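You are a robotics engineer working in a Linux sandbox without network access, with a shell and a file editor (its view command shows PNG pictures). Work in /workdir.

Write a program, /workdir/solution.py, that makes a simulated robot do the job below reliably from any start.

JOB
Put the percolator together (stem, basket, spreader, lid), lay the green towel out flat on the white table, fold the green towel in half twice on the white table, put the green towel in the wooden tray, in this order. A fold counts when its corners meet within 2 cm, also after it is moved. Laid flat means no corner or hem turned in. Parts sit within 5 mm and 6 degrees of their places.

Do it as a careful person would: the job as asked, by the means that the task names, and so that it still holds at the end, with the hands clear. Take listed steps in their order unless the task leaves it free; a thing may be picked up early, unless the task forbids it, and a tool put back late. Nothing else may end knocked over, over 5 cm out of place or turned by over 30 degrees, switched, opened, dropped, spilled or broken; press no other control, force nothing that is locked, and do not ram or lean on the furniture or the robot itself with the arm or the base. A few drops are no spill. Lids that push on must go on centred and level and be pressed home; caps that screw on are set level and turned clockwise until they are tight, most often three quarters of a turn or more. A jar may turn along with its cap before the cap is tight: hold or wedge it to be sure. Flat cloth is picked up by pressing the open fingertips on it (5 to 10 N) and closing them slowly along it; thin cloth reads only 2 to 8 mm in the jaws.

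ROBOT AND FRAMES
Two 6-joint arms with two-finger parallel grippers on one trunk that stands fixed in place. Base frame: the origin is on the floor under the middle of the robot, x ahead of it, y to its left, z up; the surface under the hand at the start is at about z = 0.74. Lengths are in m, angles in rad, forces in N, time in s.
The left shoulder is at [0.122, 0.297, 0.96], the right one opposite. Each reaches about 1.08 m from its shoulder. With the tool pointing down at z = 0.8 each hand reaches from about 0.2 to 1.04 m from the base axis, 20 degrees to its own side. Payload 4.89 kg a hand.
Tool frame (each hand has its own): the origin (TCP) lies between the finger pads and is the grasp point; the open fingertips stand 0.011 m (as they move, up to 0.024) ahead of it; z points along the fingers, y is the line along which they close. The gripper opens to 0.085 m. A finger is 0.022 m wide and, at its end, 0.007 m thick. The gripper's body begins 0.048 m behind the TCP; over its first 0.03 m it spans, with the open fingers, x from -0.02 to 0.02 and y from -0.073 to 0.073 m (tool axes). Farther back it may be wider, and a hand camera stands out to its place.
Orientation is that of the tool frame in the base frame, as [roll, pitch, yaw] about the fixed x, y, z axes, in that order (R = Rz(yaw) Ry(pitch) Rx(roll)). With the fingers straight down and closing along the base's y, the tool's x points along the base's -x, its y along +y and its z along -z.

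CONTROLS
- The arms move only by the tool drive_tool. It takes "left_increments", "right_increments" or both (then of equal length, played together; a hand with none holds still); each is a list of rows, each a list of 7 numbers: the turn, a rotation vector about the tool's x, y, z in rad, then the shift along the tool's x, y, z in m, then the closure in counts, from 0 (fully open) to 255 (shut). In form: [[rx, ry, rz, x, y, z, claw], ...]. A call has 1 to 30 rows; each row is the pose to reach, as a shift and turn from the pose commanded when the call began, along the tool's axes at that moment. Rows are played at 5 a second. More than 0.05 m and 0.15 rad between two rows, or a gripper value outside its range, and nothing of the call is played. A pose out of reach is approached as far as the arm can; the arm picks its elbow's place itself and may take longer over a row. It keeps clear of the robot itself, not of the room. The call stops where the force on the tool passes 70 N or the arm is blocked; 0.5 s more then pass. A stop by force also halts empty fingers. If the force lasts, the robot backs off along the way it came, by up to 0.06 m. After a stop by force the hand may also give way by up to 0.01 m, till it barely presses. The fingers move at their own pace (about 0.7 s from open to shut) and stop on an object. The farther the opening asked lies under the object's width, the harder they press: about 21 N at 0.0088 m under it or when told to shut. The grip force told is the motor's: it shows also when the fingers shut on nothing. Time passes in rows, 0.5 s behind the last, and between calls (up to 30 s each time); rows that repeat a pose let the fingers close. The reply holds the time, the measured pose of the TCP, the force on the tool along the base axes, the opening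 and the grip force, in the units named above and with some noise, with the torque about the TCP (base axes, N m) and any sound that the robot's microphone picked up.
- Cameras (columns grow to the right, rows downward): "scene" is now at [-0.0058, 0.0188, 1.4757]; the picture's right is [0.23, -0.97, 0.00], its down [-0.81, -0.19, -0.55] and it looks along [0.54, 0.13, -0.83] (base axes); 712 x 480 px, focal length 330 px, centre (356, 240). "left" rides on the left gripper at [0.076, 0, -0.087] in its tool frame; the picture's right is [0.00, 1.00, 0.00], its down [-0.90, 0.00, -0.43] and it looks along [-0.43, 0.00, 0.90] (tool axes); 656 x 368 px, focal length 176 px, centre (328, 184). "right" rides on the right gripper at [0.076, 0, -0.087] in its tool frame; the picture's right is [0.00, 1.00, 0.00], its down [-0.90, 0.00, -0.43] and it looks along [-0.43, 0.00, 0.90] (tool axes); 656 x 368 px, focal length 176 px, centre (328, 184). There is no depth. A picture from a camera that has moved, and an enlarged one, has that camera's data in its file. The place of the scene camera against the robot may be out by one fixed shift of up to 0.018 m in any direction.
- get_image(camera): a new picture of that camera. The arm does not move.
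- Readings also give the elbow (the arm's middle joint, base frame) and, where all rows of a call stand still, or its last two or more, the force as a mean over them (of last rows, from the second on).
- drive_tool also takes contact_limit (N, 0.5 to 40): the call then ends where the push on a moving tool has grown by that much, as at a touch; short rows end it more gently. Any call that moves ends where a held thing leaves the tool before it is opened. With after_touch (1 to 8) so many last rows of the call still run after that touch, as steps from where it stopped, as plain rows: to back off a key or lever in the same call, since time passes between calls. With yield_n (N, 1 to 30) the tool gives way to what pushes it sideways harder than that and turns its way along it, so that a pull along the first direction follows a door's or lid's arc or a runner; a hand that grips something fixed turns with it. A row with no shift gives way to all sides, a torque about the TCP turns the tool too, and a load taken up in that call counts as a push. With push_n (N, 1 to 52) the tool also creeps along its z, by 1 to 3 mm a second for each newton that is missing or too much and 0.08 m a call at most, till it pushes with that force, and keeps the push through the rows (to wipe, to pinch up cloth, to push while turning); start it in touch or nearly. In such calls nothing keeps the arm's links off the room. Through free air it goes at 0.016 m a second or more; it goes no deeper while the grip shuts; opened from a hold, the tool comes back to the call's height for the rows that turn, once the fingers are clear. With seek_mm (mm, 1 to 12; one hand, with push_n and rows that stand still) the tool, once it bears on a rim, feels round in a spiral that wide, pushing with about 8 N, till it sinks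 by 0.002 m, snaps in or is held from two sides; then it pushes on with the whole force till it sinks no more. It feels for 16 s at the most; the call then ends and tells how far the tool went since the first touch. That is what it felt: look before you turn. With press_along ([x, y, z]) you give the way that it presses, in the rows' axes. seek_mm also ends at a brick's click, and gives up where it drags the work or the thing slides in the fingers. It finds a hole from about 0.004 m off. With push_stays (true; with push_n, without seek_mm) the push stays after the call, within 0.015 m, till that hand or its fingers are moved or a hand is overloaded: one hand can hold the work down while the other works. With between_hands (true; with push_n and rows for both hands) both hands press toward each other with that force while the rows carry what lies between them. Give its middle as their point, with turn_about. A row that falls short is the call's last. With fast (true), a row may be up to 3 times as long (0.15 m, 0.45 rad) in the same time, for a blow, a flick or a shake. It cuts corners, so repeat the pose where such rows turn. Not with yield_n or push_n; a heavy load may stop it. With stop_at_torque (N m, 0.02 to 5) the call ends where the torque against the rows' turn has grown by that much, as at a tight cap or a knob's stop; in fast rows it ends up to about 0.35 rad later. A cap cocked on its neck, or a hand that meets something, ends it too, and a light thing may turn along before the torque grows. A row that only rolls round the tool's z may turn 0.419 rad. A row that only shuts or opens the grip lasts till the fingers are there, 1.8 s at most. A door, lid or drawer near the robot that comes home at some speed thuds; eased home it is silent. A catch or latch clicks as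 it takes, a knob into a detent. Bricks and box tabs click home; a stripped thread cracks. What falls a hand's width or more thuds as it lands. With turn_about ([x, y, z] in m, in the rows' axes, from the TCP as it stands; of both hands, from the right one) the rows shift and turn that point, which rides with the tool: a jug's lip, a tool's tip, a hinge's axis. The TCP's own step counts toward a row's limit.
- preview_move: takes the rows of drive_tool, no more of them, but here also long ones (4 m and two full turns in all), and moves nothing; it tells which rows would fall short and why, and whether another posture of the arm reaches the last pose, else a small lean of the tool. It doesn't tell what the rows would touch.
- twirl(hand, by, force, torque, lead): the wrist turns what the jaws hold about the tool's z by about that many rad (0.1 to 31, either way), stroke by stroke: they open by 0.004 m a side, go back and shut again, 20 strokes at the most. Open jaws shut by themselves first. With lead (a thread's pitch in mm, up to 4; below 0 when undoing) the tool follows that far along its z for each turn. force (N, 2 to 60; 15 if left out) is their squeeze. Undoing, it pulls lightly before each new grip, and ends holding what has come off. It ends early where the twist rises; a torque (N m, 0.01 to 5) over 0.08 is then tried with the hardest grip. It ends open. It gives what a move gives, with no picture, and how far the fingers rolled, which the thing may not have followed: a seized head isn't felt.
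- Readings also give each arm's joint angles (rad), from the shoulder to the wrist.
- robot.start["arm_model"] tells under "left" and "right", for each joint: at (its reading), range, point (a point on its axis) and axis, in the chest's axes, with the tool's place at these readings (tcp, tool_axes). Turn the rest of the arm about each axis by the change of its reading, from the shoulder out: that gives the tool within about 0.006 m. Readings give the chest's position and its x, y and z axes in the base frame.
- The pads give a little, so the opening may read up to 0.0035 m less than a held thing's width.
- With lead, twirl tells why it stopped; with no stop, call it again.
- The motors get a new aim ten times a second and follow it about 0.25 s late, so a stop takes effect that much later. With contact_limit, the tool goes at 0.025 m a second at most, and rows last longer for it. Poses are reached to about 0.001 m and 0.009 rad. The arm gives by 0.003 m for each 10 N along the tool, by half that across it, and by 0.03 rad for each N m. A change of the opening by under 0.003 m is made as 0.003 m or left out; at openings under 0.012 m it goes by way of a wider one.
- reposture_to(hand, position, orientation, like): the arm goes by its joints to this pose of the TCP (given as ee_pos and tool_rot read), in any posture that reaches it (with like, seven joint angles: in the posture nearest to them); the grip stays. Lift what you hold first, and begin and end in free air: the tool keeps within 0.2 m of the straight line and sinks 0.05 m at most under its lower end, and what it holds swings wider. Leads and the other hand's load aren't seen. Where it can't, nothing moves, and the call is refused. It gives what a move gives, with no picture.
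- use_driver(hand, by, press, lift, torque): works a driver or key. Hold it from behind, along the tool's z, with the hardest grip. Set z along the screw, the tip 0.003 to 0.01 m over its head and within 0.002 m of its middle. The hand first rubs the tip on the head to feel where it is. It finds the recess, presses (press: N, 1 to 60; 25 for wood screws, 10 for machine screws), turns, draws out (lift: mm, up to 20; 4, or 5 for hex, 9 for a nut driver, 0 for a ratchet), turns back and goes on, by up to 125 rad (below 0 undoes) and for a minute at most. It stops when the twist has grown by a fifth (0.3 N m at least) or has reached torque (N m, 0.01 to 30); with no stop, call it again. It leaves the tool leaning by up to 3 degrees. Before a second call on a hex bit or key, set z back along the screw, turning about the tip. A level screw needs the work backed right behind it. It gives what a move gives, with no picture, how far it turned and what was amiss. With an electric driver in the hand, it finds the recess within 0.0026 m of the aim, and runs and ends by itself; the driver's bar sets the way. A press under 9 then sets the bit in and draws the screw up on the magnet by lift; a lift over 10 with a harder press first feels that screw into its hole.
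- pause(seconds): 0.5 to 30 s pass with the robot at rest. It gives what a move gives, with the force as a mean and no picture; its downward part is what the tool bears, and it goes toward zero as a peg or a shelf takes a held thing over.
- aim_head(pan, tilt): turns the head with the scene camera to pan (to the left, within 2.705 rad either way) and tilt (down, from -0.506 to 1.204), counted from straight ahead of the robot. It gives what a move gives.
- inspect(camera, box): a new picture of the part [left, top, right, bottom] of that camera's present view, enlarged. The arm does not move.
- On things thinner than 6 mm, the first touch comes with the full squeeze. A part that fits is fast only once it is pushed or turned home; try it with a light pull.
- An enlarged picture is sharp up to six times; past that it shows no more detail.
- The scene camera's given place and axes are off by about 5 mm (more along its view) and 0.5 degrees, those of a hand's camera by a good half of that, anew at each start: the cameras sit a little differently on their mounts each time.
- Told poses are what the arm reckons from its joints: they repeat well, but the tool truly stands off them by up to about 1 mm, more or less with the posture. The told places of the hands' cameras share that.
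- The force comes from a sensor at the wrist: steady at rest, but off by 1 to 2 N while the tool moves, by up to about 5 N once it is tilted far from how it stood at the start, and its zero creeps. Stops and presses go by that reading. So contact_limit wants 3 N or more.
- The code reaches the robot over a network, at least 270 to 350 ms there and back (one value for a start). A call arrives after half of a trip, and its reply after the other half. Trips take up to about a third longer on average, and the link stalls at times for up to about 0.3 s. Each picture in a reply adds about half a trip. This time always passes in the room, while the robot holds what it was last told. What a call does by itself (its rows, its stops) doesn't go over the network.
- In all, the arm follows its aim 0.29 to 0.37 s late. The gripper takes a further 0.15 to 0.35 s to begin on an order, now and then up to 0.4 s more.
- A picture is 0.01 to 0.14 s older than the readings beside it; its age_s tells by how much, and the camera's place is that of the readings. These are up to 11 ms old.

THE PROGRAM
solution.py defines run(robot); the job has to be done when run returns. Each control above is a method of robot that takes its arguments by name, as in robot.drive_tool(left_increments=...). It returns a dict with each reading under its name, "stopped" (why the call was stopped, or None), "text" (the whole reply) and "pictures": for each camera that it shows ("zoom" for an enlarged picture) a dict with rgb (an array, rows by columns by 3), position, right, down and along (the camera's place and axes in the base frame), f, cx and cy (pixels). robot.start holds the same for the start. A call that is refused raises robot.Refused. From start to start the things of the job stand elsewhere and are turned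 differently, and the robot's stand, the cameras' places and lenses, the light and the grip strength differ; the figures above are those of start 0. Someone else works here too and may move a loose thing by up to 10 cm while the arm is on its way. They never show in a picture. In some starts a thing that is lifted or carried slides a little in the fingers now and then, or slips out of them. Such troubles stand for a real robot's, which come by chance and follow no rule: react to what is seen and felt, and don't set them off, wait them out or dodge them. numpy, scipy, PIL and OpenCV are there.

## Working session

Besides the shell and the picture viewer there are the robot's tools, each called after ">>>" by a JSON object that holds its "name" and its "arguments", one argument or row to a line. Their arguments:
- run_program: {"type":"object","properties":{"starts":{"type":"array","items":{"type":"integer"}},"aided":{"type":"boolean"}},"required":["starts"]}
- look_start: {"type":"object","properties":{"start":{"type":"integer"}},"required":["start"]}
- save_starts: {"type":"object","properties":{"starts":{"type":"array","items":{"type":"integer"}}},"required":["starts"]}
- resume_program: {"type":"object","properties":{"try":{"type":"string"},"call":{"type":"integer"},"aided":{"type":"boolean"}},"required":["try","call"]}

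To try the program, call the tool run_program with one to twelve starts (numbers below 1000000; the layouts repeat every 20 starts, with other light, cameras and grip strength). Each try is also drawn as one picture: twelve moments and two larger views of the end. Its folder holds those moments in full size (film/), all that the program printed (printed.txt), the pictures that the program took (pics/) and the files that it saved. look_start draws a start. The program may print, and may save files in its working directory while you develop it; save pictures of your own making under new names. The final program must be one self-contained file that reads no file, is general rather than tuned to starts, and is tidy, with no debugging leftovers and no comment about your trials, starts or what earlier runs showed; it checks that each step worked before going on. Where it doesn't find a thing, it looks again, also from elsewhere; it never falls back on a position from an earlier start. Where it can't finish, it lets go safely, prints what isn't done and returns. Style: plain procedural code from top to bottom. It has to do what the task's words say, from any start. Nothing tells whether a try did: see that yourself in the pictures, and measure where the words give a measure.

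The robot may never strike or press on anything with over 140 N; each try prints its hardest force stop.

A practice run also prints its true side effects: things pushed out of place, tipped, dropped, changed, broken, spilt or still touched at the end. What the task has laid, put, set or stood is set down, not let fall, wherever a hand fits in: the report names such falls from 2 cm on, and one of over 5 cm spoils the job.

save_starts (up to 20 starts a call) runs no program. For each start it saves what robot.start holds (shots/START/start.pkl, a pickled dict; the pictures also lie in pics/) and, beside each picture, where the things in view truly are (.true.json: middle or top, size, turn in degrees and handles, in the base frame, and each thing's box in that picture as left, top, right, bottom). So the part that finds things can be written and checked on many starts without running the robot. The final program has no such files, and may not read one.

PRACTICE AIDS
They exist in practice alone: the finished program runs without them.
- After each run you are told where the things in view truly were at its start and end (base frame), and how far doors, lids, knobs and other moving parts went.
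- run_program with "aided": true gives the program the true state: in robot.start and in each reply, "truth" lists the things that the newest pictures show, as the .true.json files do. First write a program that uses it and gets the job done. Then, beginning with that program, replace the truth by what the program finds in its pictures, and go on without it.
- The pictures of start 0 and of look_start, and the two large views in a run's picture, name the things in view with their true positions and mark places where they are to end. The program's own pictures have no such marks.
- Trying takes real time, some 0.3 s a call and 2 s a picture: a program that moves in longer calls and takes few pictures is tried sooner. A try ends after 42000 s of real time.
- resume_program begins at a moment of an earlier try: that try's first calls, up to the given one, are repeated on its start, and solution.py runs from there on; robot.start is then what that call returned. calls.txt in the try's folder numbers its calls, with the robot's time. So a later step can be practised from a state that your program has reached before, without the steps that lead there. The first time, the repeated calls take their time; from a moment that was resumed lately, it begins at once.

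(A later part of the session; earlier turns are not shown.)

```bash
cd /workdir && wc -l src/*.py && cat src/a_motion.py
```

```text
  247 src/a_motion.py
  259 src/b_seeing.py
  273 src/c_percolator.py
  113 src/c_stem.py
  137 src/d_cloth_seeing.py
  252 src/e_cloth_moves.py
  204 src/f_flatten.py
  210 src/g_fold.py
    5 src/z_run.py
 1700 total
"""Puts the percolator together, lays the green towel flat, folds it twice and puts it in the tray.

A hand's pose is [x, y, z, yaw, lean x, lean y]: at yaw 0 the jaws close along y and the camera stands
on the robot's side; the lean is the way and the angle that the fingertips swing from straight down.
"""
import math

import cv2
import numpy as np
from scipy.optimize import least_squares
from scipy.signal import fftconvolve
from scipy.spatial.distance import cdist
from scipy.spatial.transform import Rotation as Rot

HANDS = ('left', 'right')
SIDE = {'left': 1, 'right': -1}
TABLE = 0.74
FLIP = np.diag([-1.0, 1.0, -1.0])
UP = np.array([0.0, 0.0, 1.0])
QUARTER = math.pi / 2
CORNERS = np.array([[-1, -1], [1, -1], [1, 1], [-1, 1]])

S = {}  # the robot, its last readings, the poses last asked for, and what has been found


class Unfinished(Exception):
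    """A step could not be done."""


# ---------------------------------------------------------------- geometry

def unit(v):
    return np.asarray(v, float) / max(np.linalg.norm(v), 1e-9)


def wrap(a):
    return (a + np.pi) % (2 * np.pi) - np.pi


def heading(a):
    return np.array([math.cos(a), math.sin(a)])


def bearing(v):
    return math.atan2(v[1], v[0])


def perp(v):
    return np.array([-v[1], v[0]])


def apart(a, b):
    return float(np.linalg.norm(np.asarray(a) - b))


def pose(xy, z, yaw=0.0, lean=(0.0, 0.0)):
    return np.array([xy[0], xy[1], z, yaw, lean[0], lean[1]], float)


def axes(q):
    return cv2.Rodrigues(np.array([q[5], -q[4], 0]))[0] @ cv2.Rodrigues(q[3] * UP)[0] @ FLIP


def pose_of(position, R, near_yaw):
    sideways = np.hypot(R[0, 2], R[1, 2])
    lean = R[:2, 2] * math.atan2(sideways, -R[2, 2]) / max(sideways, 1e-9)
    level = Rot.from_rotvec([-lean[1], lean[0], 0]).as_matrix() @ R @ FLIP
    return np.array([*position, near_yaw + wrap(bearing(level[:, 0]) - near_yaw), *lean])


def shifted(q, d):
    return q + np.pad(np.asarray(d, float), (0, 6 - len(d)))


def at_height(q, z):
    return shifted(q, [0, 0, z - q[2]])


def inset(box, xy):
    """How far points lie inside a rectangle; below zero outside it."""
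    u = heading(box['turn'])
    d = np.asarray(xy) - box['at']
    return np.minimum(box['size'][0] / 2 - np.abs(d @ u), box['size'][1] / 2 - np.abs(d @ perp(u)))


# ---------------------------------------------------------------- the arms' bodies

def arm_points(hand, q):
    """The arm's base, the forearm's end, the wrist's two bends, and the bearing of the arm's plane."""
    base = np.array([0.06, 0.42 * SIDE[hand], 0.96])
    z = axes(q)[:, 2]
    wrist = q[:3] - 0.242 * z
    d = wrist - base
    swing = bearing(d) + SIDE[hand] * math.asin(min(1, 0.1333 / np.hypot(d[0], d[1])))
    n = np.append(perp(heading(swing)), 0)
    bend = wrist - 0.0997 * unit(np.cross(z, n))
    return base, bend + SIDE[hand] * 0.1333 * n, bend, wrist, swing


def body(hand, q):
    """The arm at this pose as a set of balls: their centres and radii."""
    base, end, bend, wrist, swing = arm_points(hand, q)
    n, d, far = np.append(perp(heading(swing)), 0), unit(end - base), apart(end, base)
    along = (far ** 2 + 0.425 ** 2 - 0.392 ** 2) / (2 * far)
    up = np.cross(d, n)
    elbow = base + along * d + math.sqrt(max(0.425 ** 2 - along ** 2, 0)) * up * np.sign(up[2])
    inner, p, (x, y, z) = -SIDE[hand] * n, q[:3], axes(q).T
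    links = [(base + 0.138 * inner, elbow + 0.138 * inner, 0.062), (elbow + 0.138 * inner, elbow, 0.062),
             (elbow, end, 0.045), (end - 0.02 * inner, bend, 0.045), (bend, wrist, 0.045),
             (wrist - 0.02 * z, p - 0.09 * z, 0.045), (p - 0.06 * z - 0.045 * y, p - 0.06 * z + 0.045 * y, 0.028),
             (p - 0.04 * z, p + 0.01 * z, 0.016), (p - 0.11 * z, p - 0.09 * z + 0.08 * x, 0.02)]
    t = np.linspace(0, 1, 12)[:, None]
    return np.concatenate([a + t * (b - a) for a, b, _ in links]), np.repeat([r for _, _, r in links], len(t))


def room(hand, q):
    """The least of the arm's margins at this pose: to the walls, the table, the finished percolator, the chest, its own base and its joints' ends."""
    base, end, bend, wrist, swing = arm_points(hand, q)
    centres, radii = body(hand, q)
    u = heading(S['table']['turn'])
    along_edges = (centres[:, :2] - S['table']['at']) @ np.array([u, perp(u)]).T
    walls = (S['table']['size'] / 2 + 0.005 - along_edges - radii[:, None]).min()
    near = apart(wrist[:2], base[:2]) - np.interp(q[2], [0.8, 0.95], [0.275, 0.225])
    pot = off_pot(centres, radii, 0.07, 0.165) if S.get('assembled') else 1.0
    table = min(bend[2], wrist[2]) - TABLE - 0.08
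    chest = (np.hypot(np.maximum(centres[24:, 0] - 0.15, 0), np.maximum(np.abs(centres[24:, 1]) - 0.17, 0)) - radii[24:]).min()
    roll = q[3] - swing + wrap(bearing((bend - wrist) @ axes(q)) - q[3] + swing)
    return min(walls, table, pot, chest, near, 0.82 - apart(end, base), 0.2 * (3.05 - abs(roll)))


def off_pot(centres, radii, radius, height):
    beside, over = np.linalg.norm(centres[:, :2] - S['pot'][:2], axis=1) - radius, centres[:, 2] - S['pot'][2] - height
    return (np.hypot(np.maximum(over, 0), np.maximum(beside, 0)) - radii).min()


def margin(poses):
    """The least room of the hands given, and of their arms to each other."""
    (a, ra), (b, rb) = [body(h, poses.get(h, S['asked'][h])) for h in HANDS]
    between = (cdist(a, b) - ra[:, None] - rb).min() - 0.008
    return min(between, *(room(h, q) for h, q in poses.items()))


def room_beside(hand, q):
    return margin({hand: q})


def within_reach(hand, q, free=room):
    """The nearest pose at the same height that leaves the arm room."""
    for r in np.arange(0, 0.4, 0.015):
        q_best = max((shifted(q, r * heading(a)) for a in np.arange(8 if r else 1) * np.pi / 4), key=lambda p: free(hand, p))
        if free(hand, q_best) >= 0.02:
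            break
    return q_best


# ---------------------------------------------------------------- moving

def measured(hand):
    r = S['last']
    R = Rot.from_euler('xyz', r[hand + '_tool_rot']).as_matrix()
    return pose_of(r[hand + '_ee_pos'], R, -SIDE[hand] * r[hand + '_joint angles'][0])


def here(hand):
    return S['asked'][hand].copy()


def opening(hand):
    return S['last'][hand + '_gripper_width']


def fingertips(width):
    """How far the fingertips stand ahead of the TCP at this opening."""
    return math.sqrt(0.0572 ** 2 - (width / 2 - 0.005) ** 2) - 0.0327


def rows_for(q0, path):
    R0 = axes(q0)
    return [[*map(float, Rot.from_matrix(R0.T @ axes(q)).as_rotvec()), *map(float, R0.T @ (q[:3] - q0[:3])),
             float(np.clip(255 * (1 - width / 0.0853), 0, 255))] for q, width in path]


def play(paths, **options):
    """Plays a list of (pose, opening) for each hand given. True if they all arrived."""
    n = max(len(path) for path in paths.values())
    paths = {h: path + path[-1:] * (n - len(path)) for h, path in paths.items()}
    for i in range(0, n, 30):
        part = {h: path[i:i + 30] for h, path in paths.items()}
        S['last'] = S['robot'].drive_tool(**{h + '_increments': rows_for(here(h), part[h]) for h in part}, **options)
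        arrived = not S['last']['stopped']
        for h in part:
            q, S['width'][h] = part[h][-1][0].copy(), part[h][-1][1]
            m = measured(h)
            off, turned = apart(m[:3], q[:3]), np.abs(m[3:] - q[3:]).max()
            arrived = arrived and (off < 0.01 or 'push_n' in options) and turned < 0.06
            if S['last']['stopped'] or 'push_n' in options or off > 0.002:
                q[:3] = m[:3]
            if turned > 0.02:
                q[3:] = m[3:]
            S['asked'][h] = q
        if not arrived:
            dbg('  stopped:', (S['last']['stopped'] or 'short ' + ' '.join(l for l in S['last']['text'].split('\n') if not l.startswith(('left_', 'right_', 'clock', 'chest', 'head', 'left joints', 'right joints'))))[:150], off, turned)
            return False
    return True


def move(goals, width=None, step=0.045, turn=0.13, hold=0, **options):
    """Moves each hand given through its pose or poses, all hands in step. True if they arrived."""
    goals = {h: np.atleast_2d(g) for h, g in goals.items()}
    now, paths = {h: here(h) for h in goals}, {h: [] for h in goals}
    for k in range(max(len(g) for g in goals.values())):
        way = {h: g[min(k, len(g) - 1)] - now[h] for h, g in goals.items()}
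        n = max(1, *(math.ceil(max(np.linalg.norm(d[:3]) / step, np.linalg.norm(d[3:]) / turn) - 1e-6) for d in way.values()))
        for h in goals:
            paths[h] += [(now[h] + way[h] * j / n, S['width'][h] if width is None else width) for j in range(1, n + 1)]
            now[h] = now[h] + way[h]
    return play({h: path + path[-1:] * hold for h, path in paths.items()}, **options)


def travel(hand, q, over, **options):
    """Goes to a pose by way of this height at least."""
    q0 = here(hand)
    return move({hand: [at_height(q0, max(q0[2], over)), at_height(q, max(q[2], over)), q]}, **options)


def set_jaws(hand, width):
    move({hand: here(hand)}, width=width, hold=1)


def parking(hand):
    return within_reach(hand, pose((0.42, 0.45 * SIDE[hand]), 1.05, -SIDE[hand] * QUARTER / 2))


def park(hand):
    travel(hand, parking(hand), 1.0, width=0.085)


def begin(robot):
    S.update(robot=robot, last=robot.start, lens={}, mount={h: np.zeros(6) for h in HANDS})
    S['asked'] = {h: measured(h) for h in HANDS}
    S['width'] = {h: opening(h) for h in HANDS}
    for h in HANDS:
        pic, q = robot.start['pictures'][h], measured(h)
        R = axes(q)
        S['lens'][h] = dict(pic, position=R.T @ (pic['position'] - q[:3]), **{k: R.T @ pic[k] for k in ('right', 'down', 'along')})
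```

```bash
cd /workdir && cat src/e_cloth_moves.py
```

```text
# ---------------------------------------------------------------- handling cloth
# A hold tells how the cloth is carried: 'way' is the bearing along which it would be laid down, with the cloth
# trailing behind; 'hands' gives each hand's distance to the left of that line, and its yaw counted from it.

SHUT = fingertips(0)


def pointing(xy, height, yaw, lean):
    """The pose with the shut fingertips this high over a point."""
    q = pose(xy, TABLE + height, yaw, lean)
    return shifted(q, -SHUT * axes(q)[:, 2])


def reaching(hand, xy, height, yaw, most=1.3):
    """The pose with the shut fingertips this high over a point, leaning no more than the arm needs."""
    outward, best = unit(xy - np.array([0.06, 0.42 * SIDE[hand]])), (-9, None)
    for lean in np.arange(0, most + 0.01, 0.13):
        q = pointing(xy, height, yaw, lean * outward * (1 if apart(xy, [0.06, 0.42 * SIDE[hand]]) > 0.45 else -1))
        best = max(best, (room(hand, q), q), key=lambda b: b[0])
        if best[0] >= 0.025:
            break
    return best[1]


def tip(hand):
    return here(hand)[:3] + SHUT * axes(here(hand))[:, 2]


def holding(hold, middle, height, way, most=1.3, back=0.0):
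    """The hands' poses in a hold. The fingers point back along the cloth by this angle, or else lean as the arms need."""
    places = {h: (middle + beside * perp(heading(way)), height, way + yaw) for h, (beside, yaw) in hold['hands'].items()}
    return {h: pointing(*place, -back * heading(way)) if back else reaching(h, *place, most) for h, place in places.items()}


def present_hold(hands, way):
    middle = np.mean([tip(h)[:2] for h in hands], 0)
    return {'way': way, 'middle': middle, 'hands': {h: ((tip(h)[:2] - middle) @ perp(heading(way)), here(h)[3] - way) for h in hands}}


def reverse(hold):
    return dict(hold, way=hold['way'] + np.pi, hands={h: (-beside, yaw - np.pi) for h, (beside, yaw) in hold['hands'].items()})


def lay_profile(length, last):
    """Distances still to go and heights, for laying down cloth that hangs this long: it brushes the table, and is then paid out."""
    rest = (length - 0.047 - last) / 0.88
    steps = [(rest + 0.14, length + 0.02), (rest + 0.12, length), (rest + 0.06, length - 0.017), (rest, length - 0.047)]
    return steps + [(rest * t, last + 0.88 * rest * t) for t in (0.67, 0.33, 0)]


def plan_lay(holds, length, width, wish, last, back):
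    """The best of these holds, with the way and the end point for laying cloth on the bare table, and the poses that do it.
    wish gives a further cost for the laid cloth's middle and way."""
    profile, options = lay_profile(length, last), []
    ends = np.mgrid[0.3:0.95:0.025, -0.5:0.6:0.02].reshape(2, -1).T
    along, across = [t.reshape(-1, 1) for t in np.mgrid[0:1:9j, -0.5:0.5:7j]]
    for way in np.arange(24) * np.pi / 12:
        u = heading(way)
        sheet = across * width * perp(u)
        clear = clear_of_things(ends[:, None] + sheet + (0.035 - along * (length + 0.035)) * u).min(1)
        swept = ends[:, None] + sheet - along * profile[0][0] * u
        off = np.minimum(np.linalg.norm(swept - S['pot'][:2], axis=2) - 0.1, inset(S['table'], swept) - 0.01).min(1)
        cost = 30 * np.maximum(0, 0.025 - clear) + 30 * np.maximum(0, -off) + 2 * np.maximum(0, -clear_of_things(swept).min(1)) + wish(ends - length / 2 * u, way)
        for hold in holds:
            turn = wrap(way - hold['way'])
            options += [(cost[k] + 0.03 * abs(turn), hold, hold['way'] + turn, ends[k]) for k in np.argsort(cost)[:60:4]]
    best = (np.inf,)
    for cost, hold, way, end in sorted(options, key=lambda o: o[0]):
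        if cost >= best[0]:
            break
        start, keys = end - profile[0][0] * heading(way), []
        steps = [(end - s * heading(way), height, way, 1.3 if s else 0.27, back) for s, height in profile]
        steps[:0] = [(hold['middle'] + t * (start - hold['middle']), profile[0][1], hold['way'] + t * (way - hold['way']), 1.3, back * t) for t in (0.2, 0.4, 0.6, 0.8)]
        for step in steps[::-1]:
            keys.insert(0, holding(hold, *step))
            cost += 30 * max(0, 0.02 - margin(keys[0])) + (0.02 if keys[1:] else 0.5) * max(np.hypot(*q[4:]) for q in keys[0].values())
            if cost >= best[0]:
                break
        else:
            best = (cost, keys, end, way)
    return best


def bring(goals, width=0.085):
    """Takes empty hands to their poses, together or one after the other, whichever keeps them clear. True if they arrived."""
    def worst(legs):
        now, least = dict(S['asked']), 0.015
        for leg in legs:
            least = min(least, *(margin({**now, **{h: now[h] + t * (q - now[h]) for h, q in leg.items()}}) for t in np.arange(1, 8) / 8))
            now.update(leg)
        return least
    low = {h: at_height(here(h), TABLE + 0.12) for h in goals if here(h)[2] < TABLE + 0.12}
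    if low:
        move(low)
    high, rest = [{h: at_height(q, max(q[2], 1.0)) for h, q in poses.items()} for poses in (goals, {h: here(h) for h in goals})]
    aside, routes = {h: parking(h) for h in goals}, [[goals], [rest, high, goals]]
    for steps in ([high, high], [aside, high, high], [aside, aside, high, high]):
        routes += [[rest] + [{h: step[h]} for h, step in zip(2 * order, steps) if h in goals] + [goals] for order in (HANDS, HANDS[::-1])]
    route = next((legs for legs in routes if worst(legs) >= 0.015), None) or max(routes, key=worst)
    now, keys = {h: here(h) for h in goals}, []
    for leg in route:
        keys.append(now := {**now, **leg})
    return worst(route) > -0.008 and follow(keys, width=width)


def pinch(goals, width, force, last=None):
    """Presses the open fingertips on the cloth and closes them slowly along it."""
    move({h: [at_height(q, TABLE + 0.07), at_height(q, TABLE + fingertips(width) + 0.005)] for h, q in goals.items()}, width=width, step=0.03)
    move({h: here(h) for h in goals}, hold=4, push_n=min(force, 8))
    for _ in range(4):
        if play({h: [(here(h), w) for w in (*np.arange(width, 0.019, -0.0065), 0.016)] for h in goals}, push_n=force):
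            break
        width = min(opening(h) for h in goals)
    for _ in range(2):
        if move({h: here(h) for h in goals}, width=0.0, push_n=last or force):
            break
    dbg_pinched(goals)


def has_cloth(*hands):
    return all(opening(h) > 0.0012 for h in hands)


def open_out(ways, width, height=0.002):
    """Lets go just over the table, each hand giving way so that its pleat opens toward that side."""
    play({h: [(pose(tip(h)[:2] + 0.3 * w * way, TABLE + height + fingertips(w), here(h)[3]) if np.hypot(*here(h)[4:]) < 0.02 else
               shifted(here(h), [*(0.3 * w * way), TABLE + height + 0.002 + fingertips(w) - SHUT - tip(h)[2]]), w) for w in np.linspace(0, width, 6)] for h, way in ways.items()})
    move({h: shifted(here(h), 0.08 * UP) for h in ways})


def jaws_over(q, width):
    """For a leaning hand, the pose with the jaws this wide that keeps the lower fingertip where it is with them shut."""
    _, y, z = axes(q).T
    return shifted(q, width / 2 * y * np.sign(y[2]) + (SHUT - fingertips(width)) * z)


def slip_off(hand):
    """Opens a leaning hand, and draws its lower finger out from under the cloth."""
    play({hand: [(jaws_over(here(hand), w), w) for w in (0, 0.015, 0.03, 0.03)]})
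    move({hand: [shifted(here(hand), [*(-s * unit(here(hand)[4:])), z]) for s, z in ((0.035, 0.012), (0.05, 0.08))]}, step=0.015)


def follow(keys, **options):
    return move({h: [key[h] for key in keys] for h in keys[0]}, **options)


def lay(holds, length, width, wish, last=0.008, back=0.0):
    """Lifts the held cloth till it hangs, carries it to a free place and lays it down. Gives the way it was laid, or None."""
    cost, keys, end, way = plan_lay(holds, length, width, wish, last, back)
    dbg('  lay', cost, 'end', end, 'way', way, 'margin', min(margin(key) for key in keys))
    if follow(keys[:5], step=0.035, turn=0.1, hold=4) and has_cloth(*keys[0]):
        dbg_scene('hanging')
        if follow(keys[5:], step=0.025, turn=0.1, hold=1) and has_cloth(*keys[0]):
            dbg_scene('laid')
            return way
    return None


def let_lie():
    """Lets go of cloth that has been pinched but not lifted."""
    hands = [h for h in HANDS if tip(h)[2] < TABLE + 0.03]
    if hands:
        open_out({h: np.zeros(2) for h in hands}, 0.06, 0.004)


def put_down():
    """Lowers whatever the hands hold onto the table and lets go."""
    hands = [h for h in HANDS if S['width'][h] < 0.012]
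    if hands:
        move({h: reaching(h, tip(h)[:2], 0.025 + 0.03 * (clear_of_things(tip(h)[:2]) < 0.03), here(h)[3]) for h in hands}, step=0.03)
        move({h: here(h) for h in hands}, width=0.05, hold=2)
        move({h: shifted(here(h), 0.1 * UP) for h in hands})


def stretch(hold):
    """Draws the two hands apart till the cloth between them is taut. Gives the hold as it then is."""
    def spread(span):
        return dict(hold, hands={h: (math.copysign(span / 2, beside), yaw) for h, (beside, yaw) in hold['hands'].items()})
    span = apart(tip('left')[:2], tip('right')[:2])
    spots = [(S['middle'] + [dx, 0], hold['way'] + turn) for turn in np.radians(np.arange(-90, 91, 15)) for dx in (0, -0.05, 0.05)]

    def cost(middle, way):
        steps = [(span, hold['middle'] + t * (middle - hold['middle']), hold['way'] + t * (way - hold['way'])) for t in (0.5, 1)] + [(0.53, middle, way)]
        return abs(way - hold['way']) + apart(middle, S['middle']) + 100 * sum(max(0, 0.025 - margin(holding(spread(d), m, 0.2, w, 0.4))) for d, m, w in steps)
    middle, way = min(spots, key=lambda spot: cost(*spot))
    keys = [holding(hold, hold['middle'] + t * (middle - hold['middle']), height, hold['way'] + t * (way - hold['way']), 0.4) for t, height in ((0, 0.1), (0.5, 0.2), (1, 0.2))]
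    follow(keys, step=0.03, turn=0.1, hold=2)
    dbg_scene('slack')
    taut = not move(holding(spread(0.55), middle, 0.2, way, 0.4), step=0.005, contact_limit=3)
    span = apart(tip('left')[:2], tip('right')[:2])
    dbg('  taut', taut, span, S['last']['left_force'], S['last']['right_force'], '%.4f %.4f' % (opening('left'), opening('right')))
    dbg_scene('taut')
    return dict(spread(span - 0.012), middle=middle, way=way), span


def placed(point, stop):
    """Where a point, given in a rectangle's own axes, lies with the rectangle at [x, y, turn]."""
    return stop[:2] + np.asarray(point) @ np.array([heading(stop[2]), perp(heading(stop[2]))])


def between(stops):
    """A way through these stops, [x, y, turn] each, in short steps."""
    steps = [np.linspace(a, b, math.ceil(max(apart(a[:2], b[:2]) / 0.06, abs(a[2] - b[2]) / 0.16, 0.1)) + 1)[1:] for a, b in zip(stops, stops[1:])]
    return np.concatenate([stops[:1], *steps])


def push_along(keys, width):
    """Presses the fingertips lightly on the cloth and takes it along through these poses. True if they got there."""
    if min(margin(key) for key in keys) < 0 or not bring({h: at_height(q, TABLE + 0.08) for h, q in keys[0].items()}, width):
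        return False
    move({h: shifted(q, 0.005 * UP) for h, q in keys[0].items()}, step=0.02)
    arrived = move({h: here(h) for h in keys[0]}, hold=4, push_n=4)
    arrived = arrived and follow([{h: at_height(q, here(h)[2]) for h, q in key.items()} for key in keys[1:]], step=0.015, turn=0.08, hold=1, push_n=4)
    move({h: shifted(here(h), 0.06 * UP) for h in keys[0]})
    return arrived


def slide(box, stops, keep_in=0.04):
    """Slides flat cloth through these stops under the fingertips of both hands. True if it got there."""
    path, options = between(np.array([[*box['at'], box['turn']], *stops])), []
    for middle in np.mgrid[-0.12:0.13:0.03, -0.09:0.1:0.03].reshape(2, -1).T:
        for half in (r * heading(a) for r in (0.08, 0.1, 0.13, 0.16) for a in np.arange(16) * np.pi / 8):
            if np.all(np.abs(middle) + np.abs(half) < box['size'] / 2 - keep_in):
                options += [(np.linalg.norm(middle) - np.linalg.norm(half) + 0.01 * abs(yaw), middle, half, yaw) for yaw in (0, -QUARTER)]
    best, level = (np.inf,), (path[:, 2].min() + path[:, 2].max()) / 2
    for cost, middle, half, yaw in sorted(options, key=lambda o: o[0]):
        keys = [{h: pose(placed(middle + SIDE[h] * half, stop), TABLE + SHUT + 0.001, stop[2] - level + SIDE[h] * yaw) for h in HANDS} for stop in path]
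        for key in keys[-1:] + keys[::3] + keys[1::3] + keys[2::3]:
            if cost < best[0]:
                cost += 30 * max(0, 0.015 - margin(key), *(0.03 - inset(S['table'], q[:2]) for q in key.values())) + 5 * max(0, 0.08 + key['right'][1] - key['left'][1])
        best = min(best, (cost, keys), key=lambda b: b[0])
    cost, keys = best
    dbg('  slide', cost, path[0], *stops, 'hands', *[keys[0][h][:4] for h in HANDS])
    return push_along(keys, 0.0)


def shift(box, at, turn, keep_in=0.04):
    """Slides flat cloth to a place and turn, turning it where it has room. Gives its rectangle, or None."""
    rim = np.concatenate([rectangle(box['size'])[0][::12, :2], box['size'] / 2 * CORNERS])

    def cost(spot):
        swept = np.array([placed(rim, stop) for stop in between(np.array([[*box['at'], box['turn']], [*spot, box['turn']], [*spot, turn], [*at, turn]]))])
        return apart(spot, box['at']) + apart(spot, at) + 30 * np.maximum(0, 0.012 - clear_of_things(swept)).max(1).sum()
    spot = min((S['middle'] * [0, 1] + d for d in np.mgrid[0.5:0.79:0.02, -0.06:0.061:0.01].reshape(2, -1).T), key=cost)
    turns = np.linspace(box['turn'], turn, 2 + (abs(turn - box['turn']) > 1.9))
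    for step in turns[1:]:
        if not slide(box, [[*spot, box['turn']], [*spot, step]] + [[*at, turn]] * int(step == turns[-1]), keep_in):
            return None
        box = dict(box, at=spot, turn=step)
    return dict(box, at=np.array(at))
```

```bash
cd /workdir && cat src/f_flatten.py
```

```text
# ---------------------------------------------------------------- laying the towel flat

INSET_ALONG, INSET_ACROSS = 0.032, 0.011  # where a corner is pinched: along one hem, and in from it


def find_work_place():
    """Notes the middle of the bare lane between the board and the tray."""
    edges = [S[k]['at'][1] - side * np.abs(heading(S[k]['turn'])[::-1]) @ S[k]['size'] / 2 for k, side in (('board', 1), ('tray', -1))]
    S['middle'] = np.array([max(0.55, S['table']['at'][0] - 0.15), np.mean(edges)])


def look_at_towel(height=0.002):
    """The dye map from both hands' cameras, side by side over the work place."""
    for z, radius in ((1.1, 0.22), (1.2, 0.5)):
        spots = {h: S['middle'] + [0.03, SIDE[h] * 0.12] for h in HANDS}
        bring({h: camera_over(h, spots[h], z, SIDE[h] * QUARTER) for h in HANDS})
        cloth = dye_map([picture(h, np.append(spots[h] + [0, SIDE[h] * 0.04], TABLE), radius) for h in HANDS], TABLE + height)
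        if len(cloth['points']) > 1500:
            return cloth
    raise Unfinished('the towel was not found on the table')


def still_there(hand, cloth, xy):
    """Whether the cloth under the hand still lies as it did in the map."""
    now = dye_map([picture(hand, np.append(xy, TABLE), 0.1)])
    patch = xy + np.mgrid[-0.06:0.06:41j, -0.06:0.06:41j].T
    seen = (dye_at(now, patch, 'known') > 0.99) & (dye_at(cloth, patch, 'known') > 0.99)
    new = dye_at(now, patch)[seen]
    alike = max((new * old).sum() / (0.5 * (new * new + old * old).sum() + 1e-6) for old in (dye_at(cloth, patch + d)[seen] for d in 0.003 * np.mgrid[-1:2, -1:2].reshape(2, -1).T))
    dbg('  still there', alike, seen.mean())
    return alike > 0.75


def corner_pinches(hand, corner, held):
    """The poses for pinching a corner so that it can hang by this hem: the jaws close along the other one."""
    along, across = corner['hems'][1 - held], corner['hems'][held]
    xy = corner['at'] + INSET_ALONG * along + INSET_ACROSS * across
    yaws = wrap(bearing(along) + QUARTER * np.array([-1, 1]))
    return [reaching(hand, xy, 0.005, yaw, 0.14) for yaw in yaws]


def fit_for(poses):
    """How well these pinching poses can be reached: zero at best."""
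    clear = min(clear_of_things(q[:2]) for q in poses.values())
    return 20 * min(0, margin(poses) - 0.015) + 10 * np.clip(clear - 0.035, -0.03, 0) - 0.02 * sum(abs(q[3] - SIDE[h] * 0.5) for h, q in poses.items())


def take_hold(poses, cloth=None, pinches=((0.045, 7), (0.06, 10)), thick=0.0012):
    """Pinches at these poses; with a map, only if the cloth still lies so. True if the hands then hold cloth."""
    for width, *press in pinches:
        if not bring({h: at_height(q, TABLE + 0.11) for h, q in poses.items()}):
            return False
        if cloth and not all(still_there(h, cloth, q[:2]) for h, q in poses.items()):
            return False
        pinch(poses, width, *press)
        move({h: shifted(here(h), 0.012 * UP) for h in poses})
        dbg_pinched(poses)
        poses, cloth = {h: q for h, q in poses.items() if opening(h) < thick}, None
        if not poses:
            return True
        move({h: here(h) for h in poses}, width=width, hold=1)
    return False


def other(hand):
    return HANDS[hand == 'left']


def trail_out(hand, way):
    """Lets the towel hang from one hand, and draws it out on the table for the other one."""
    base = np.array([0.06, -0.42 * SIDE[hand]])

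    def wish(middles, way):
        far = [np.linalg.norm(middles + s * heading(way) - base, axis=1) for s in (-0.25, 0.0)]
        return 10 * np.maximum(0, np.maximum(*far) - 0.82) + 10 * np.maximum(0, 0.36 - far[0]) + 0.3 * (1 - SIDE[hand] * math.sin(way))
    return lay([present_hold([hand], way)], 0.5, 0.2, wish, 0.015)


def in_the_middle(middles, way):
    return 0.5 * np.linalg.norm(middles - S['middle'], axis=1) + 0.1 * abs(math.sin(way)) + 0.1 * math.cos(way) + 0.1


def hang_out(outward):
    """With a corner in each hand, draws the towel taut and lays it down. outward gives each hand's yaw counted
    from its corner's point. Gives the way that it was laid, or None."""
    line = unit(tip('left')[:2] - tip('right')[:2])
    hold = present_hold(HANDS, bearing(line) - QUARTER)
    hold['hands'] = {h: (beside, yaw + np.clip(wrap(bearing(SIDE[h] * line) + outward[h] - here(h)[3]), -0.8, 0.8)) for h, (beside, yaw) in hold['hands'].items()}
    hold, span = stretch(hold)
    if not has_cloth(*HANDS):
        return None
    return lay([hold, reverse(hold)], (LONG if span < 0.32 else SHORT) - 0.045, span + 0.03, in_the_middle)


def open_by_corners(cloth, corners):
    """Takes the towel hand over hand. Drawn out by any point, it trails a corner; laid down by these two, it trails that corner's neighbours.
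    Gives the way that it was last laid, or None."""
    corners = corners[:3] + [far_tip(cloth, S['middle'] + 0.5 * heading(a)) for a in np.arange(4) * QUARTER]
    tries = [(h, c, q) for h in HANDS for c in corners for held in (0, 1) for q in corner_pinches(h, c, held)]
    hand, corner, q = max(tries, key=lambda t: t[1]['score'] + fit_for({t[0]: t[2]}) + 0.05 * SIDE[t[0]] * (t[2][1] - S['middle'][1]))
    park(other(hand))
    outward = {hand: q[3] - bearing(-sum(corner['hems']))}
    way = trail_out(hand, bearing(-sum(corner['hems']))) if take_hold({hand: q}) else None
    for last in (False, True):
        if way is None:
            return None
        held, hand = tip(hand)[:2], other(hand)
        spot = (held + tip(hand)[:2]) / 2 - 0.16 * heading(way) if last else held - 0.36 * heading(way)
        if last:
            open_out({hand: heading(way)}, 0.045)
        bring({hand: camera_over(hand, spot, 1.1, SIDE[hand] * QUARTER, room_beside)})
        cloth = dye_map([picture(hand, np.append(spot, TABLE), 0.24)])
        if len(cloth['points']) < 500:
            return None
        end = far_tip(cloth, spot + 2 * heading(way) if last else held)
        corners = [c for c in find_corners(cloth) if apart(c['at'], end['at']) < 0.025 or last and (held - c['at']) @ heading(way) > 0.1 and apart(c['at'], held) > 0.19]
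        dbg_corners(cloth, corners + [end])
        tries = [(c, q) for c in corners + [end] for q in corner_pinches(hand, c, int(np.argmax(c['hems'] @ (held - c['at']))))]
        corner, q = max(tries, key=lambda t: t[0]['score'] + fit_for({hand: t[1]}))
        outward[hand] = q[3] - bearing(-sum(corner['hems']))
        way = hang_out(outward) if take_hold({hand: q}) else None
    if way is not None:
        open_out({h: heading(way) for h in HANDS}, 0.045)
    return way


def spread_out(cloth):
    """Lays the towel down anew, by the corners of a hem if one lies open. Gives the way that it was laid, or None."""
    corners, tries = find_corners(cloth), []
    dbg_corners(cloth, corners)
    for a, b, size in open_hems(corners):
        for ends in (HANDS, HANDS[::-1]):
            tries += [(min(a['score'], b['score']) + fit_for(dict(zip(ends, (qa, qb)))), dict(zip(ends, (qa, qb))), size, bearing(b['at'] - a['at']) - QUARTER)
                      for qa in corner_pinches(ends[0], a, 0) for qb in corner_pinches(ends[1], b, 1)]
    worth, poses, size, way = max(tries, key=lambda t: t[0], default=(0, 0, 0, 0))
    dbg('  by hem', worth, size, way)
    if worth < 0.5 or cloth['spread'] < 0.58:
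        return open_by_corners(cloth, corners)
    if not take_hold(poses, cloth):
        return None
    hold = present_hold(HANDS, way)
    hold['hands'] = {h: (math.copysign(size / 2 - INSET_ACROSS - 0.006, beside), np.pi * (yaw // np.pi) + QUARTER) for h, (beside, yaw) in hold['hands'].items()}
    way = lay([hold], LONG + SHORT - size - 0.048, size, in_the_middle)
    if way is not None:
        open_out({h: heading(way) for h in HANDS}, 0.045)
    return way


def comb(sheet, way, overhang):
    """Slides the hem that faces this way out over the table's edge and back, which opens what is turned under."""
    side = round((way - sheet['turn']) / QUARTER)
    turn = sheet['turn'] + wrap(S['table']['turn'] + np.pi - sheet['turn'] - side * QUARTER)
    edge = S['middle'] - [inset(dict(S['table'], size=[TABLE_SIZE[0], 9]), S['middle']), 0]
    out = edge + [sheet['size'][side % 2] / 2 - overhang, 0]
    if abs(turn - sheet['turn']) > 0.3:
        sheet = shift(sheet, S['middle'], turn, 0.05)
    if sheet:
        slide(sheet, [[*S['middle'], turn], [*out, turn], [*S['middle'], turn]], 0.045)


def smooth(sheet):
    """Strokes each corner outward, so that a tip that is turned over or stands up is laid down."""
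    corners = sheet['rim'][:, 0]
    for i, corner in enumerate(corners):
        out = unit(unit(corner - corners[i - 1]) + unit(corner - corners[i - 3]))
        yaws = wrap(bearing(out) + QUARTER * np.array([-1, 1]))
        hand, yaw = max(((h, yaw) for h in HANDS for yaw in yaws), key=lambda t: min(room(t[0], pose(corner, TABLE + SHUT, t[1])), 0.05) + 0.02 * SIDE[t[0]] * out[1] - 0.002 * abs(t[1]))
        stroke = [(-0.045, 0.02), (-0.04, 0.003), (0.02, 0.003), (0.02, 0.05)]
        if sheet['flaws'][i, 0] > 1:
            stroke[:0] = [(-0.055, 0.02), (-0.05, 0.003), (-0.02, 0.003), (-0.005, 0.008), (0.015, 0.008), (0.015, 0.03)]
        keys = [reaching(hand, corner + s * out, height, yaw, 0.14) for s, height in stroke]
        if min(room_beside(hand, q) for q in keys) < 0.03:
            park(other(hand))
        if min(room_beside(hand, q) for q in keys) > 0 and clear_of_things(corner + 0.02 * out) > 0.02 and bring({hand: at_height(keys[0], TABLE + 0.08)}, 0.0):
            move({hand: keys}, step=0.012)
            dbg_scene('smoothed')


def lay_flat():
    """Works on the towel till it lies flat with nothing turned in. Gives its map and its rectangle."""
    laid, smoothed = None, False
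    for attempt in range(9):
        cloth = look_at_towel()
        dbg('LOOK', attempt, '#%d' % S['n'], 'spread', cloth['spread'])
        sheet = fit_sheet(cloth)
        if cloth['spread'] < (0.88 if laid is None else 0.7):
            laid, smoothed = spread_out(cloth), False
            put_down()
        elif laid is not None:
            comb(sheet, laid, 0.06 if cloth['spread'] > 0.9 else 0.13)
            laid = None
        elif not smoothed:
            smooth(sheet)
            smoothed = True
        elif sheet['flaws'].max() > 1:
            flaws = sheet['flaws'] * (sheet['flaws'] > 1)
            ways = sheet['turn'] + QUARTER * np.arange(-1, 3)
            comb(sheet, ways[np.argmax(flaws.sum(1) + np.roll(flaws[:, 0], -1) - 0.3 * np.cos(ways))], 0.06)
            smoothed = False
        else:
            return cloth, sheet
    raise Unfinished('the towel does not lie flat')
```

```bash
cd /workdir && cat src/g_fold.py; cat src/z_run.py
```

```text
# ---------------------------------------------------------------- folding the towel
# A pack is the rectangle that the folded towel covers. Its spine is the newest fold, and runs along its longer side.

HALVED, QUARTERED = np.array([0.297, 0.224]), np.array([0.224, 0.148])


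def find_pack(cloth, facing):
    """The pack whose spine faces about this way. Its 'corners' run counter-clockwise, the spine's ends first; 'most' is the most that it measures."""
    middle, sides, angle = cv2.minAreaRect(cloth['points'].astype(np.float32))
    turn = facing + QUARTER + wrap(2 * (math.radians(angle) + QUARTER * (sides[0] > sides[1]) - facing)) / 2
    local, corners = (cloth['points'] - middle) @ np.array([heading(turn), perp(heading(turn))]).T, []
    for signs in CORNERS:
        a, b = (local * signs).T
        corners.append(placed(signs * [a[b > b.max() - 0.06].max(), b[a > a.max() - 0.06].max()], np.array([*middle, turn])))
    sides = np.roll(corners, -1, 0) - corners
    lengths = np.linalg.norm(sides, axis=1).reshape(2, 2)
    dbg_pack(corners, lengths, cloth['spread'])
    return {'at': np.mean(corners, 0), 'turn': bearing(sides[0] - sides[2]), 'size': lengths.mean(0), 'most': lengths.max(0), 'corners': np.array(corners), 'cloth': cloth}


def look_at_pack(facing, layers):
    return find_pack(look_at_towel(0.002 * layers), facing)


def is_folded(pack, size):
    """Whether the layers lie on each other: then they cover a rectangle of this size, and no more."""
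    return np.all(pack['most'] < size + [0.014, 0.012]) and np.all(pack['size'] > size - 0.02) and pack['cloth']['spread'] * LONG * SHORT > 0.8 * np.prod(pack['size'])


def middle_hold(sheet):
    """The best poses for pinching both ends of the flat towel's middle line: how well they can be reached, the hold's way, and the poses."""
    options, ends = [], sheet['rim'][::2, 10]
    for way in wrap(sheet['turn'] + np.array([0, np.pi])):
        for yaws in ((-1, 1), (1, 1), (-1, -1)):
            hold = {'hands': {h: (SIDE[h] * 0.1125, yaw * QUARTER) for h, yaw in zip(HANDS, yaws)}}
            poses = holding(hold, ends.mean(0), 0.005, way, 0)
            options.append((fit_for(poses) - 0.1 * (yaws[0] == yaws[1]), way, poses))
    return max(options, key=lambda o: o[0])


def first_fold(cloth, sheet):
    """Lifts the towel by its middle line, so that its halves hang evenly, and lays them down together. Gives the pack, or None."""
    for _ in range(3):
        worth, way, poses = middle_hold(sheet)
        dbg('FOLD', worth, way, sheet['at'])
        if worth < -0.25:
            shift(sheet, S['middle'], sheet['turn'] - wrap(2 * sheet['turn']) / 2)
        elif take_hold(poses, cloth, ((0.034, 9), (0.04, 12))):
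            break
        let_lie()
        cloth = look_at_towel()
        sheet = fit_sheet(cloth)
    else:
        return None
    hold, spot = present_hold(HANDS, way), turning_spot()
    move(holding(hold, hold['middle'], 0.24, way), step=0.025)
    dbg_scene('lifted')
    way = lay([hold, reverse(hold)], 0.213, SHORT, lambda middles, way: np.linalg.norm(middles - spot[:2], axis=1) + 0.3 * abs(wrap(way + QUARTER - spot[2])))
    if way is None:
        return None
    open_out({h: heading(way) for h in HANDS}, 0.03)
    pack = look_at_pack(way, 2)
    return pack if is_folded(pack, HALVED) else None


def spine_closing(q, width):
    """The poses and openings by which a leaning hand scoops up a spine."""
    return [(shifted(jaws_over(q, w), -0.7 * w * unit(q[4:])), w) for w in (*np.arange(width, 0.0149, -0.007), 0, 0)]


def take_spine(hand, q, width):
    """Feels for the table in front of a spine, and scoops the spine up. True if it is held."""
    closing = spine_closing(q, width)
    before = closing[0][0]
    move({hand: shifted(before, 0.008 * UP)}, width=width, step=0.03)
    move({hand: shifted(before, -0.004 * UP)}, step=0.002, contact_limit=3)
    dbg('  touched', here(hand)[2] - before[2], S['last'][hand + '_force'])
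    play({hand: [(shifted(q, (here(hand)[2] - before[2] + 0.001) * UP), w) for q, w in closing]})
    dbg_pinched([hand])
    return has_cloth(hand)


def turning_over(corners):
    """The poses of the second fold. The right hand takes the spine's near end and raises the near edge. The left one gets its lower
    finger under both layers there, and runs along the edge to the corner. Then both turn the near half over onto the far one."""
    near_end, far_end, far, near = corners
    u, v, far_v = unit(far + far_end - near - near_end), unit(near - near_end), unit(far - far_end)
    way = bearing(u)
    grip = pointing(near_end + 0.013 * u + 0.018 * v, 0.006, way, 0.8 * perp(u))
    grip[3] += np.pi * (way < arm_points('right', grip)[4])
    along = [({'left': jaws_over(pointing(near - s * v + deep * u, 0.0075, way - QUARTER, 0.82 * u), w), 'right': shifted(grip, [*(give * v + inward * u), z])}, w)
             for s, deep, w, give, inward, z in ((0.13, -0.008, 0.05, 0, 0, 0.002), (0.13, -0.008, 0.05, 0.033, 0.015, 0.079), (0.13, 0.025, 0.05, 0.031, 0.015, 0.079),
                                                 (0.1, 0.023, 0.04, 0.004, 0.006, 0.054), (0.06, 0.023, 0.03, -0.005, 0.001, 0.024), (0.022, 0.023, 0.025, -0.006, 0.001, 0.018),
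                                                 (0.022, 0.023, 0.0, -0.006, 0.001, 0.018))]
    ends = {'left': far - 0.024 * u - 0.022 * far_v, 'right': far_end - 0.013 * u + 0.012 * far_v}
    over = [{'left': pointing(ends['left'] - to_go * u, height, way - QUARTER, (0.82 - 1.2 * t) * u),
             'right': pointing(ends['right'] - 1.08 * to_go * u, 1.07 * height, grip[3] - np.pi * t, 0.8 * perp(u))}
            for t, to_go, height in ((0.2, 0.2, 0.064), (0.42, 0.142, 0.12), (0.55, 0.11, 0.13), (0.75, 0.06, 0.088), (0.92, 0.02, 0.043), (1, 0.002, 0.015))]
    return grip, along, over


def room_to_turn_over(corners):
    grip, along, over = turning_over(corners)
    off = {h: shifted(q, [*(-0.04 * unit(q[4:])), 0.015]) for h, q in over[-1].items()}
    return min(room('right', spine_closing(grip, 0.036)[0][0]), room('left', along[0][0]['left']), *(margin(key) for key in (along[-1][0], over[2], off)))


def turning_spot():
    """The place and turn of the halved towel that leave the arms most room for the second fold."""
    def worth(spot):
        corners = placed(CORNERS * HALVED / 2, spot)
        clear = clear_of_things(np.linspace(corners, np.roll(corners, 1, 0), 8)).min()
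        return min(clear - 0.01, room_to_turn_over(corners) if clear > 0.02 else 0)
    return max(np.mgrid[0.58:0.71:0.02, -0.06:0.07:0.02, 0:0.6:np.pi / 12].reshape(3, -1).T + [0, S['middle'][1], 0], key=worth)


def second_fold(pack):
    """Turns the near half of the halved towel over onto the far one. Gives the new pack, or None."""
    for _ in range(4):
        grip, along, over = turning_over(pack['corners'])
        dbg('TURN OVER', room_to_turn_over(pack['corners']), pack['at'], pack['turn'])
        if room_to_turn_over(pack['corners']) < 0.012 or clear_of_things(pack['corners']).min() < 0.02:
            spot = turning_spot()
            shift(pack, spot[:2], pack['turn'] + wrap(spot[2] - pack['turn']), 0.03)
        elif (bring({'left': shifted(along[0][0]['left'], [0, 0.05, 0.06]), 'right': shifted(spine_closing(grip, 0.036)[0][0], 0.09 * UP)})
              and still_there('right', pack['cloth'], pack['corners'][0])):
            if take_spine('right', grip, 0.036):
                break
            slip_off('right')
        pack = look_at_pack(pack['turn'] - QUARTER, 2)
        if not is_folded(pack, HALVED):
            return None
    else:
        return None
    steps = [({h: here(h) for h in HANDS}, 0.05)] + along
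    paths = {h: [(a[h] + t * (b[h] - a[h]), (wa + t * (wb - wa)) * (h == 'left')) for (a, wa), (b, wb) in zip(steps, steps[1:]) for t in (0.25, 0.5, 0.75, 1)] for h in HANDS}
    if not (play(paths) and move(along[-1][0], hold=1) and has_cloth(*HANDS)):
        return None
    dbg_pinched(HANDS)
    dbg_snap('left', 'shut')
    if not (follow(over, step=0.02, hold=1) and has_cloth(*HANDS)):
        return None
    dbg_snap('left', 'down')
    for h in HANDS:
        slip_off(h)
    pack = look_at_pack(pack['turn'] + np.pi, 4)
    return pack if is_folded(pack, QUARTERED) else None


# ---------------------------------------------------------------- putting the towel in the tray

def look_at_tray():
    """Finds the tray anew, and gives the dye map of what lies in and round it."""
    for z in (1.06, 1.2):
        park('left')
        bring({'right': camera_over('right', S['tray']['at'] - [0.03, 0], z, 0, room_beside)})
        pic = picture('right', np.append(S['tray']['at'], TABLE), z - 0.82)
        maps = mosaic([pic], S['tray']['at'], (0.7, 0.7), 0.003, TRAY_RIM)
        tray = find_rectangle(maps, TRAY_SIZE, S['tray']['turn'] + np.radians(np.arange(-30, 31, 2)), maps['tint'] < -0.1)
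        dbg('  tray', tray['score'], tray['at'] - S['tray']['at'], tray['turn'] - S['tray']['turn'])
        if tray['score'] > 0.4:
            S['tray'] = tray
            return dye_map([pic], TABLE + 0.012)
    raise Unfinished('the tray was not found again')


def swivel(pack, to, turn):
    """Slides and turns the folded towel under the right hand's open fingers."""
    stops = between(np.array([[*pack['at'], pack['turn']], [*to, pack['turn'] + turn]]))
    paths = [[pose(stop[:2], TABLE + fingertips(0.085) + 0.005, stop[2] + yaw) for stop in stops] for yaw in QUARTER * np.arange(-7, 8, 2)]
    park('left')
    push_along([{'right': q} for q in max(paths, key=lambda path: min(room('right', q) for q in path))], 0.085)


def carry_to_tray(pack, inward):
    """Takes the folded towel by its spine and draws it over the tray's long rim. True if it was laid down in there."""
    way = inward + wrap(pack['turn'] - QUARTER - inward)
    spine, entry = pack['corners'][:2].mean(0) - 0.018 * heading(way), S['tray']['at'] - 0.19 * heading(inward)
    steps = [(spine, 0.006, way), (spine + 0.1 * (entry - spine), 0.025, way), (entry, 0.045, inward)]
    steps += [(S['tray']['at'] - s * heading(inward), height, inward) for s, height in ((0.16, 0.06), (0.1, 0.066), (0.05, 0.058), (0.0, 0.04), (-0.064, 0.032))]
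    paths = [[pointing(xy, height, w + yaw, -0.8 * heading(w)) for xy, height, w in steps] for yaw in (QUARTER, -QUARTER, 3 * QUARTER)]
    keys = max(paths, key=lambda path: min(0.02, *(room('right', q) for q in path)))
    dbg('CARRY', way, inward, min(room_beside('right', q) for q in keys))
    if not (bring({'left': parking('left'), 'right': shifted(spine_closing(keys[0], 0.043)[0][0], 0.09 * UP)}) and still_there('right', pack['cloth'], spine)):
        return False
    arrived = take_spine('right', keys[0], 0.043)
    dbg_snap('right', 'shut')
    arrived = arrived and move({'right': keys[1:]}, step=0.02, turn=0.1) and has_cloth('right')
    dbg_snap('right', 'in')
    slip_off('right')
    return arrived


def put_away(pack):
    """Puts the folded towel in the tray. True once it is seen to lie in there, still folded."""
    look_at_tray()
    for _ in range(5):
        inward = wrap(2 * S['tray']['turn']) / 2 - QUARTER
        spot, turn = S['tray']['at'] - 0.31 * heading(inward), wrap(inward + QUARTER - pack['turn'])
        if abs(turn) > 0.2 or apart(spot, pack['at']) > 0.04:
            swivel(pack, spot, turn)
        elif carry_to_tray(pack, inward):
            cloth = look_at_tray()
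            return len(cloth['points']) > 500 and is_folded(find_pack(cloth, inward), QUARTERED) and inset(S['tray'], cloth['points']).min() > 0.005
        pack = look_at_pack(inward, 4)
        if not is_folded(pack, QUARTERED):
            break
    return False
def run(robot):
    begin(robot)
    survey()
    park('right')
    assemble()
```

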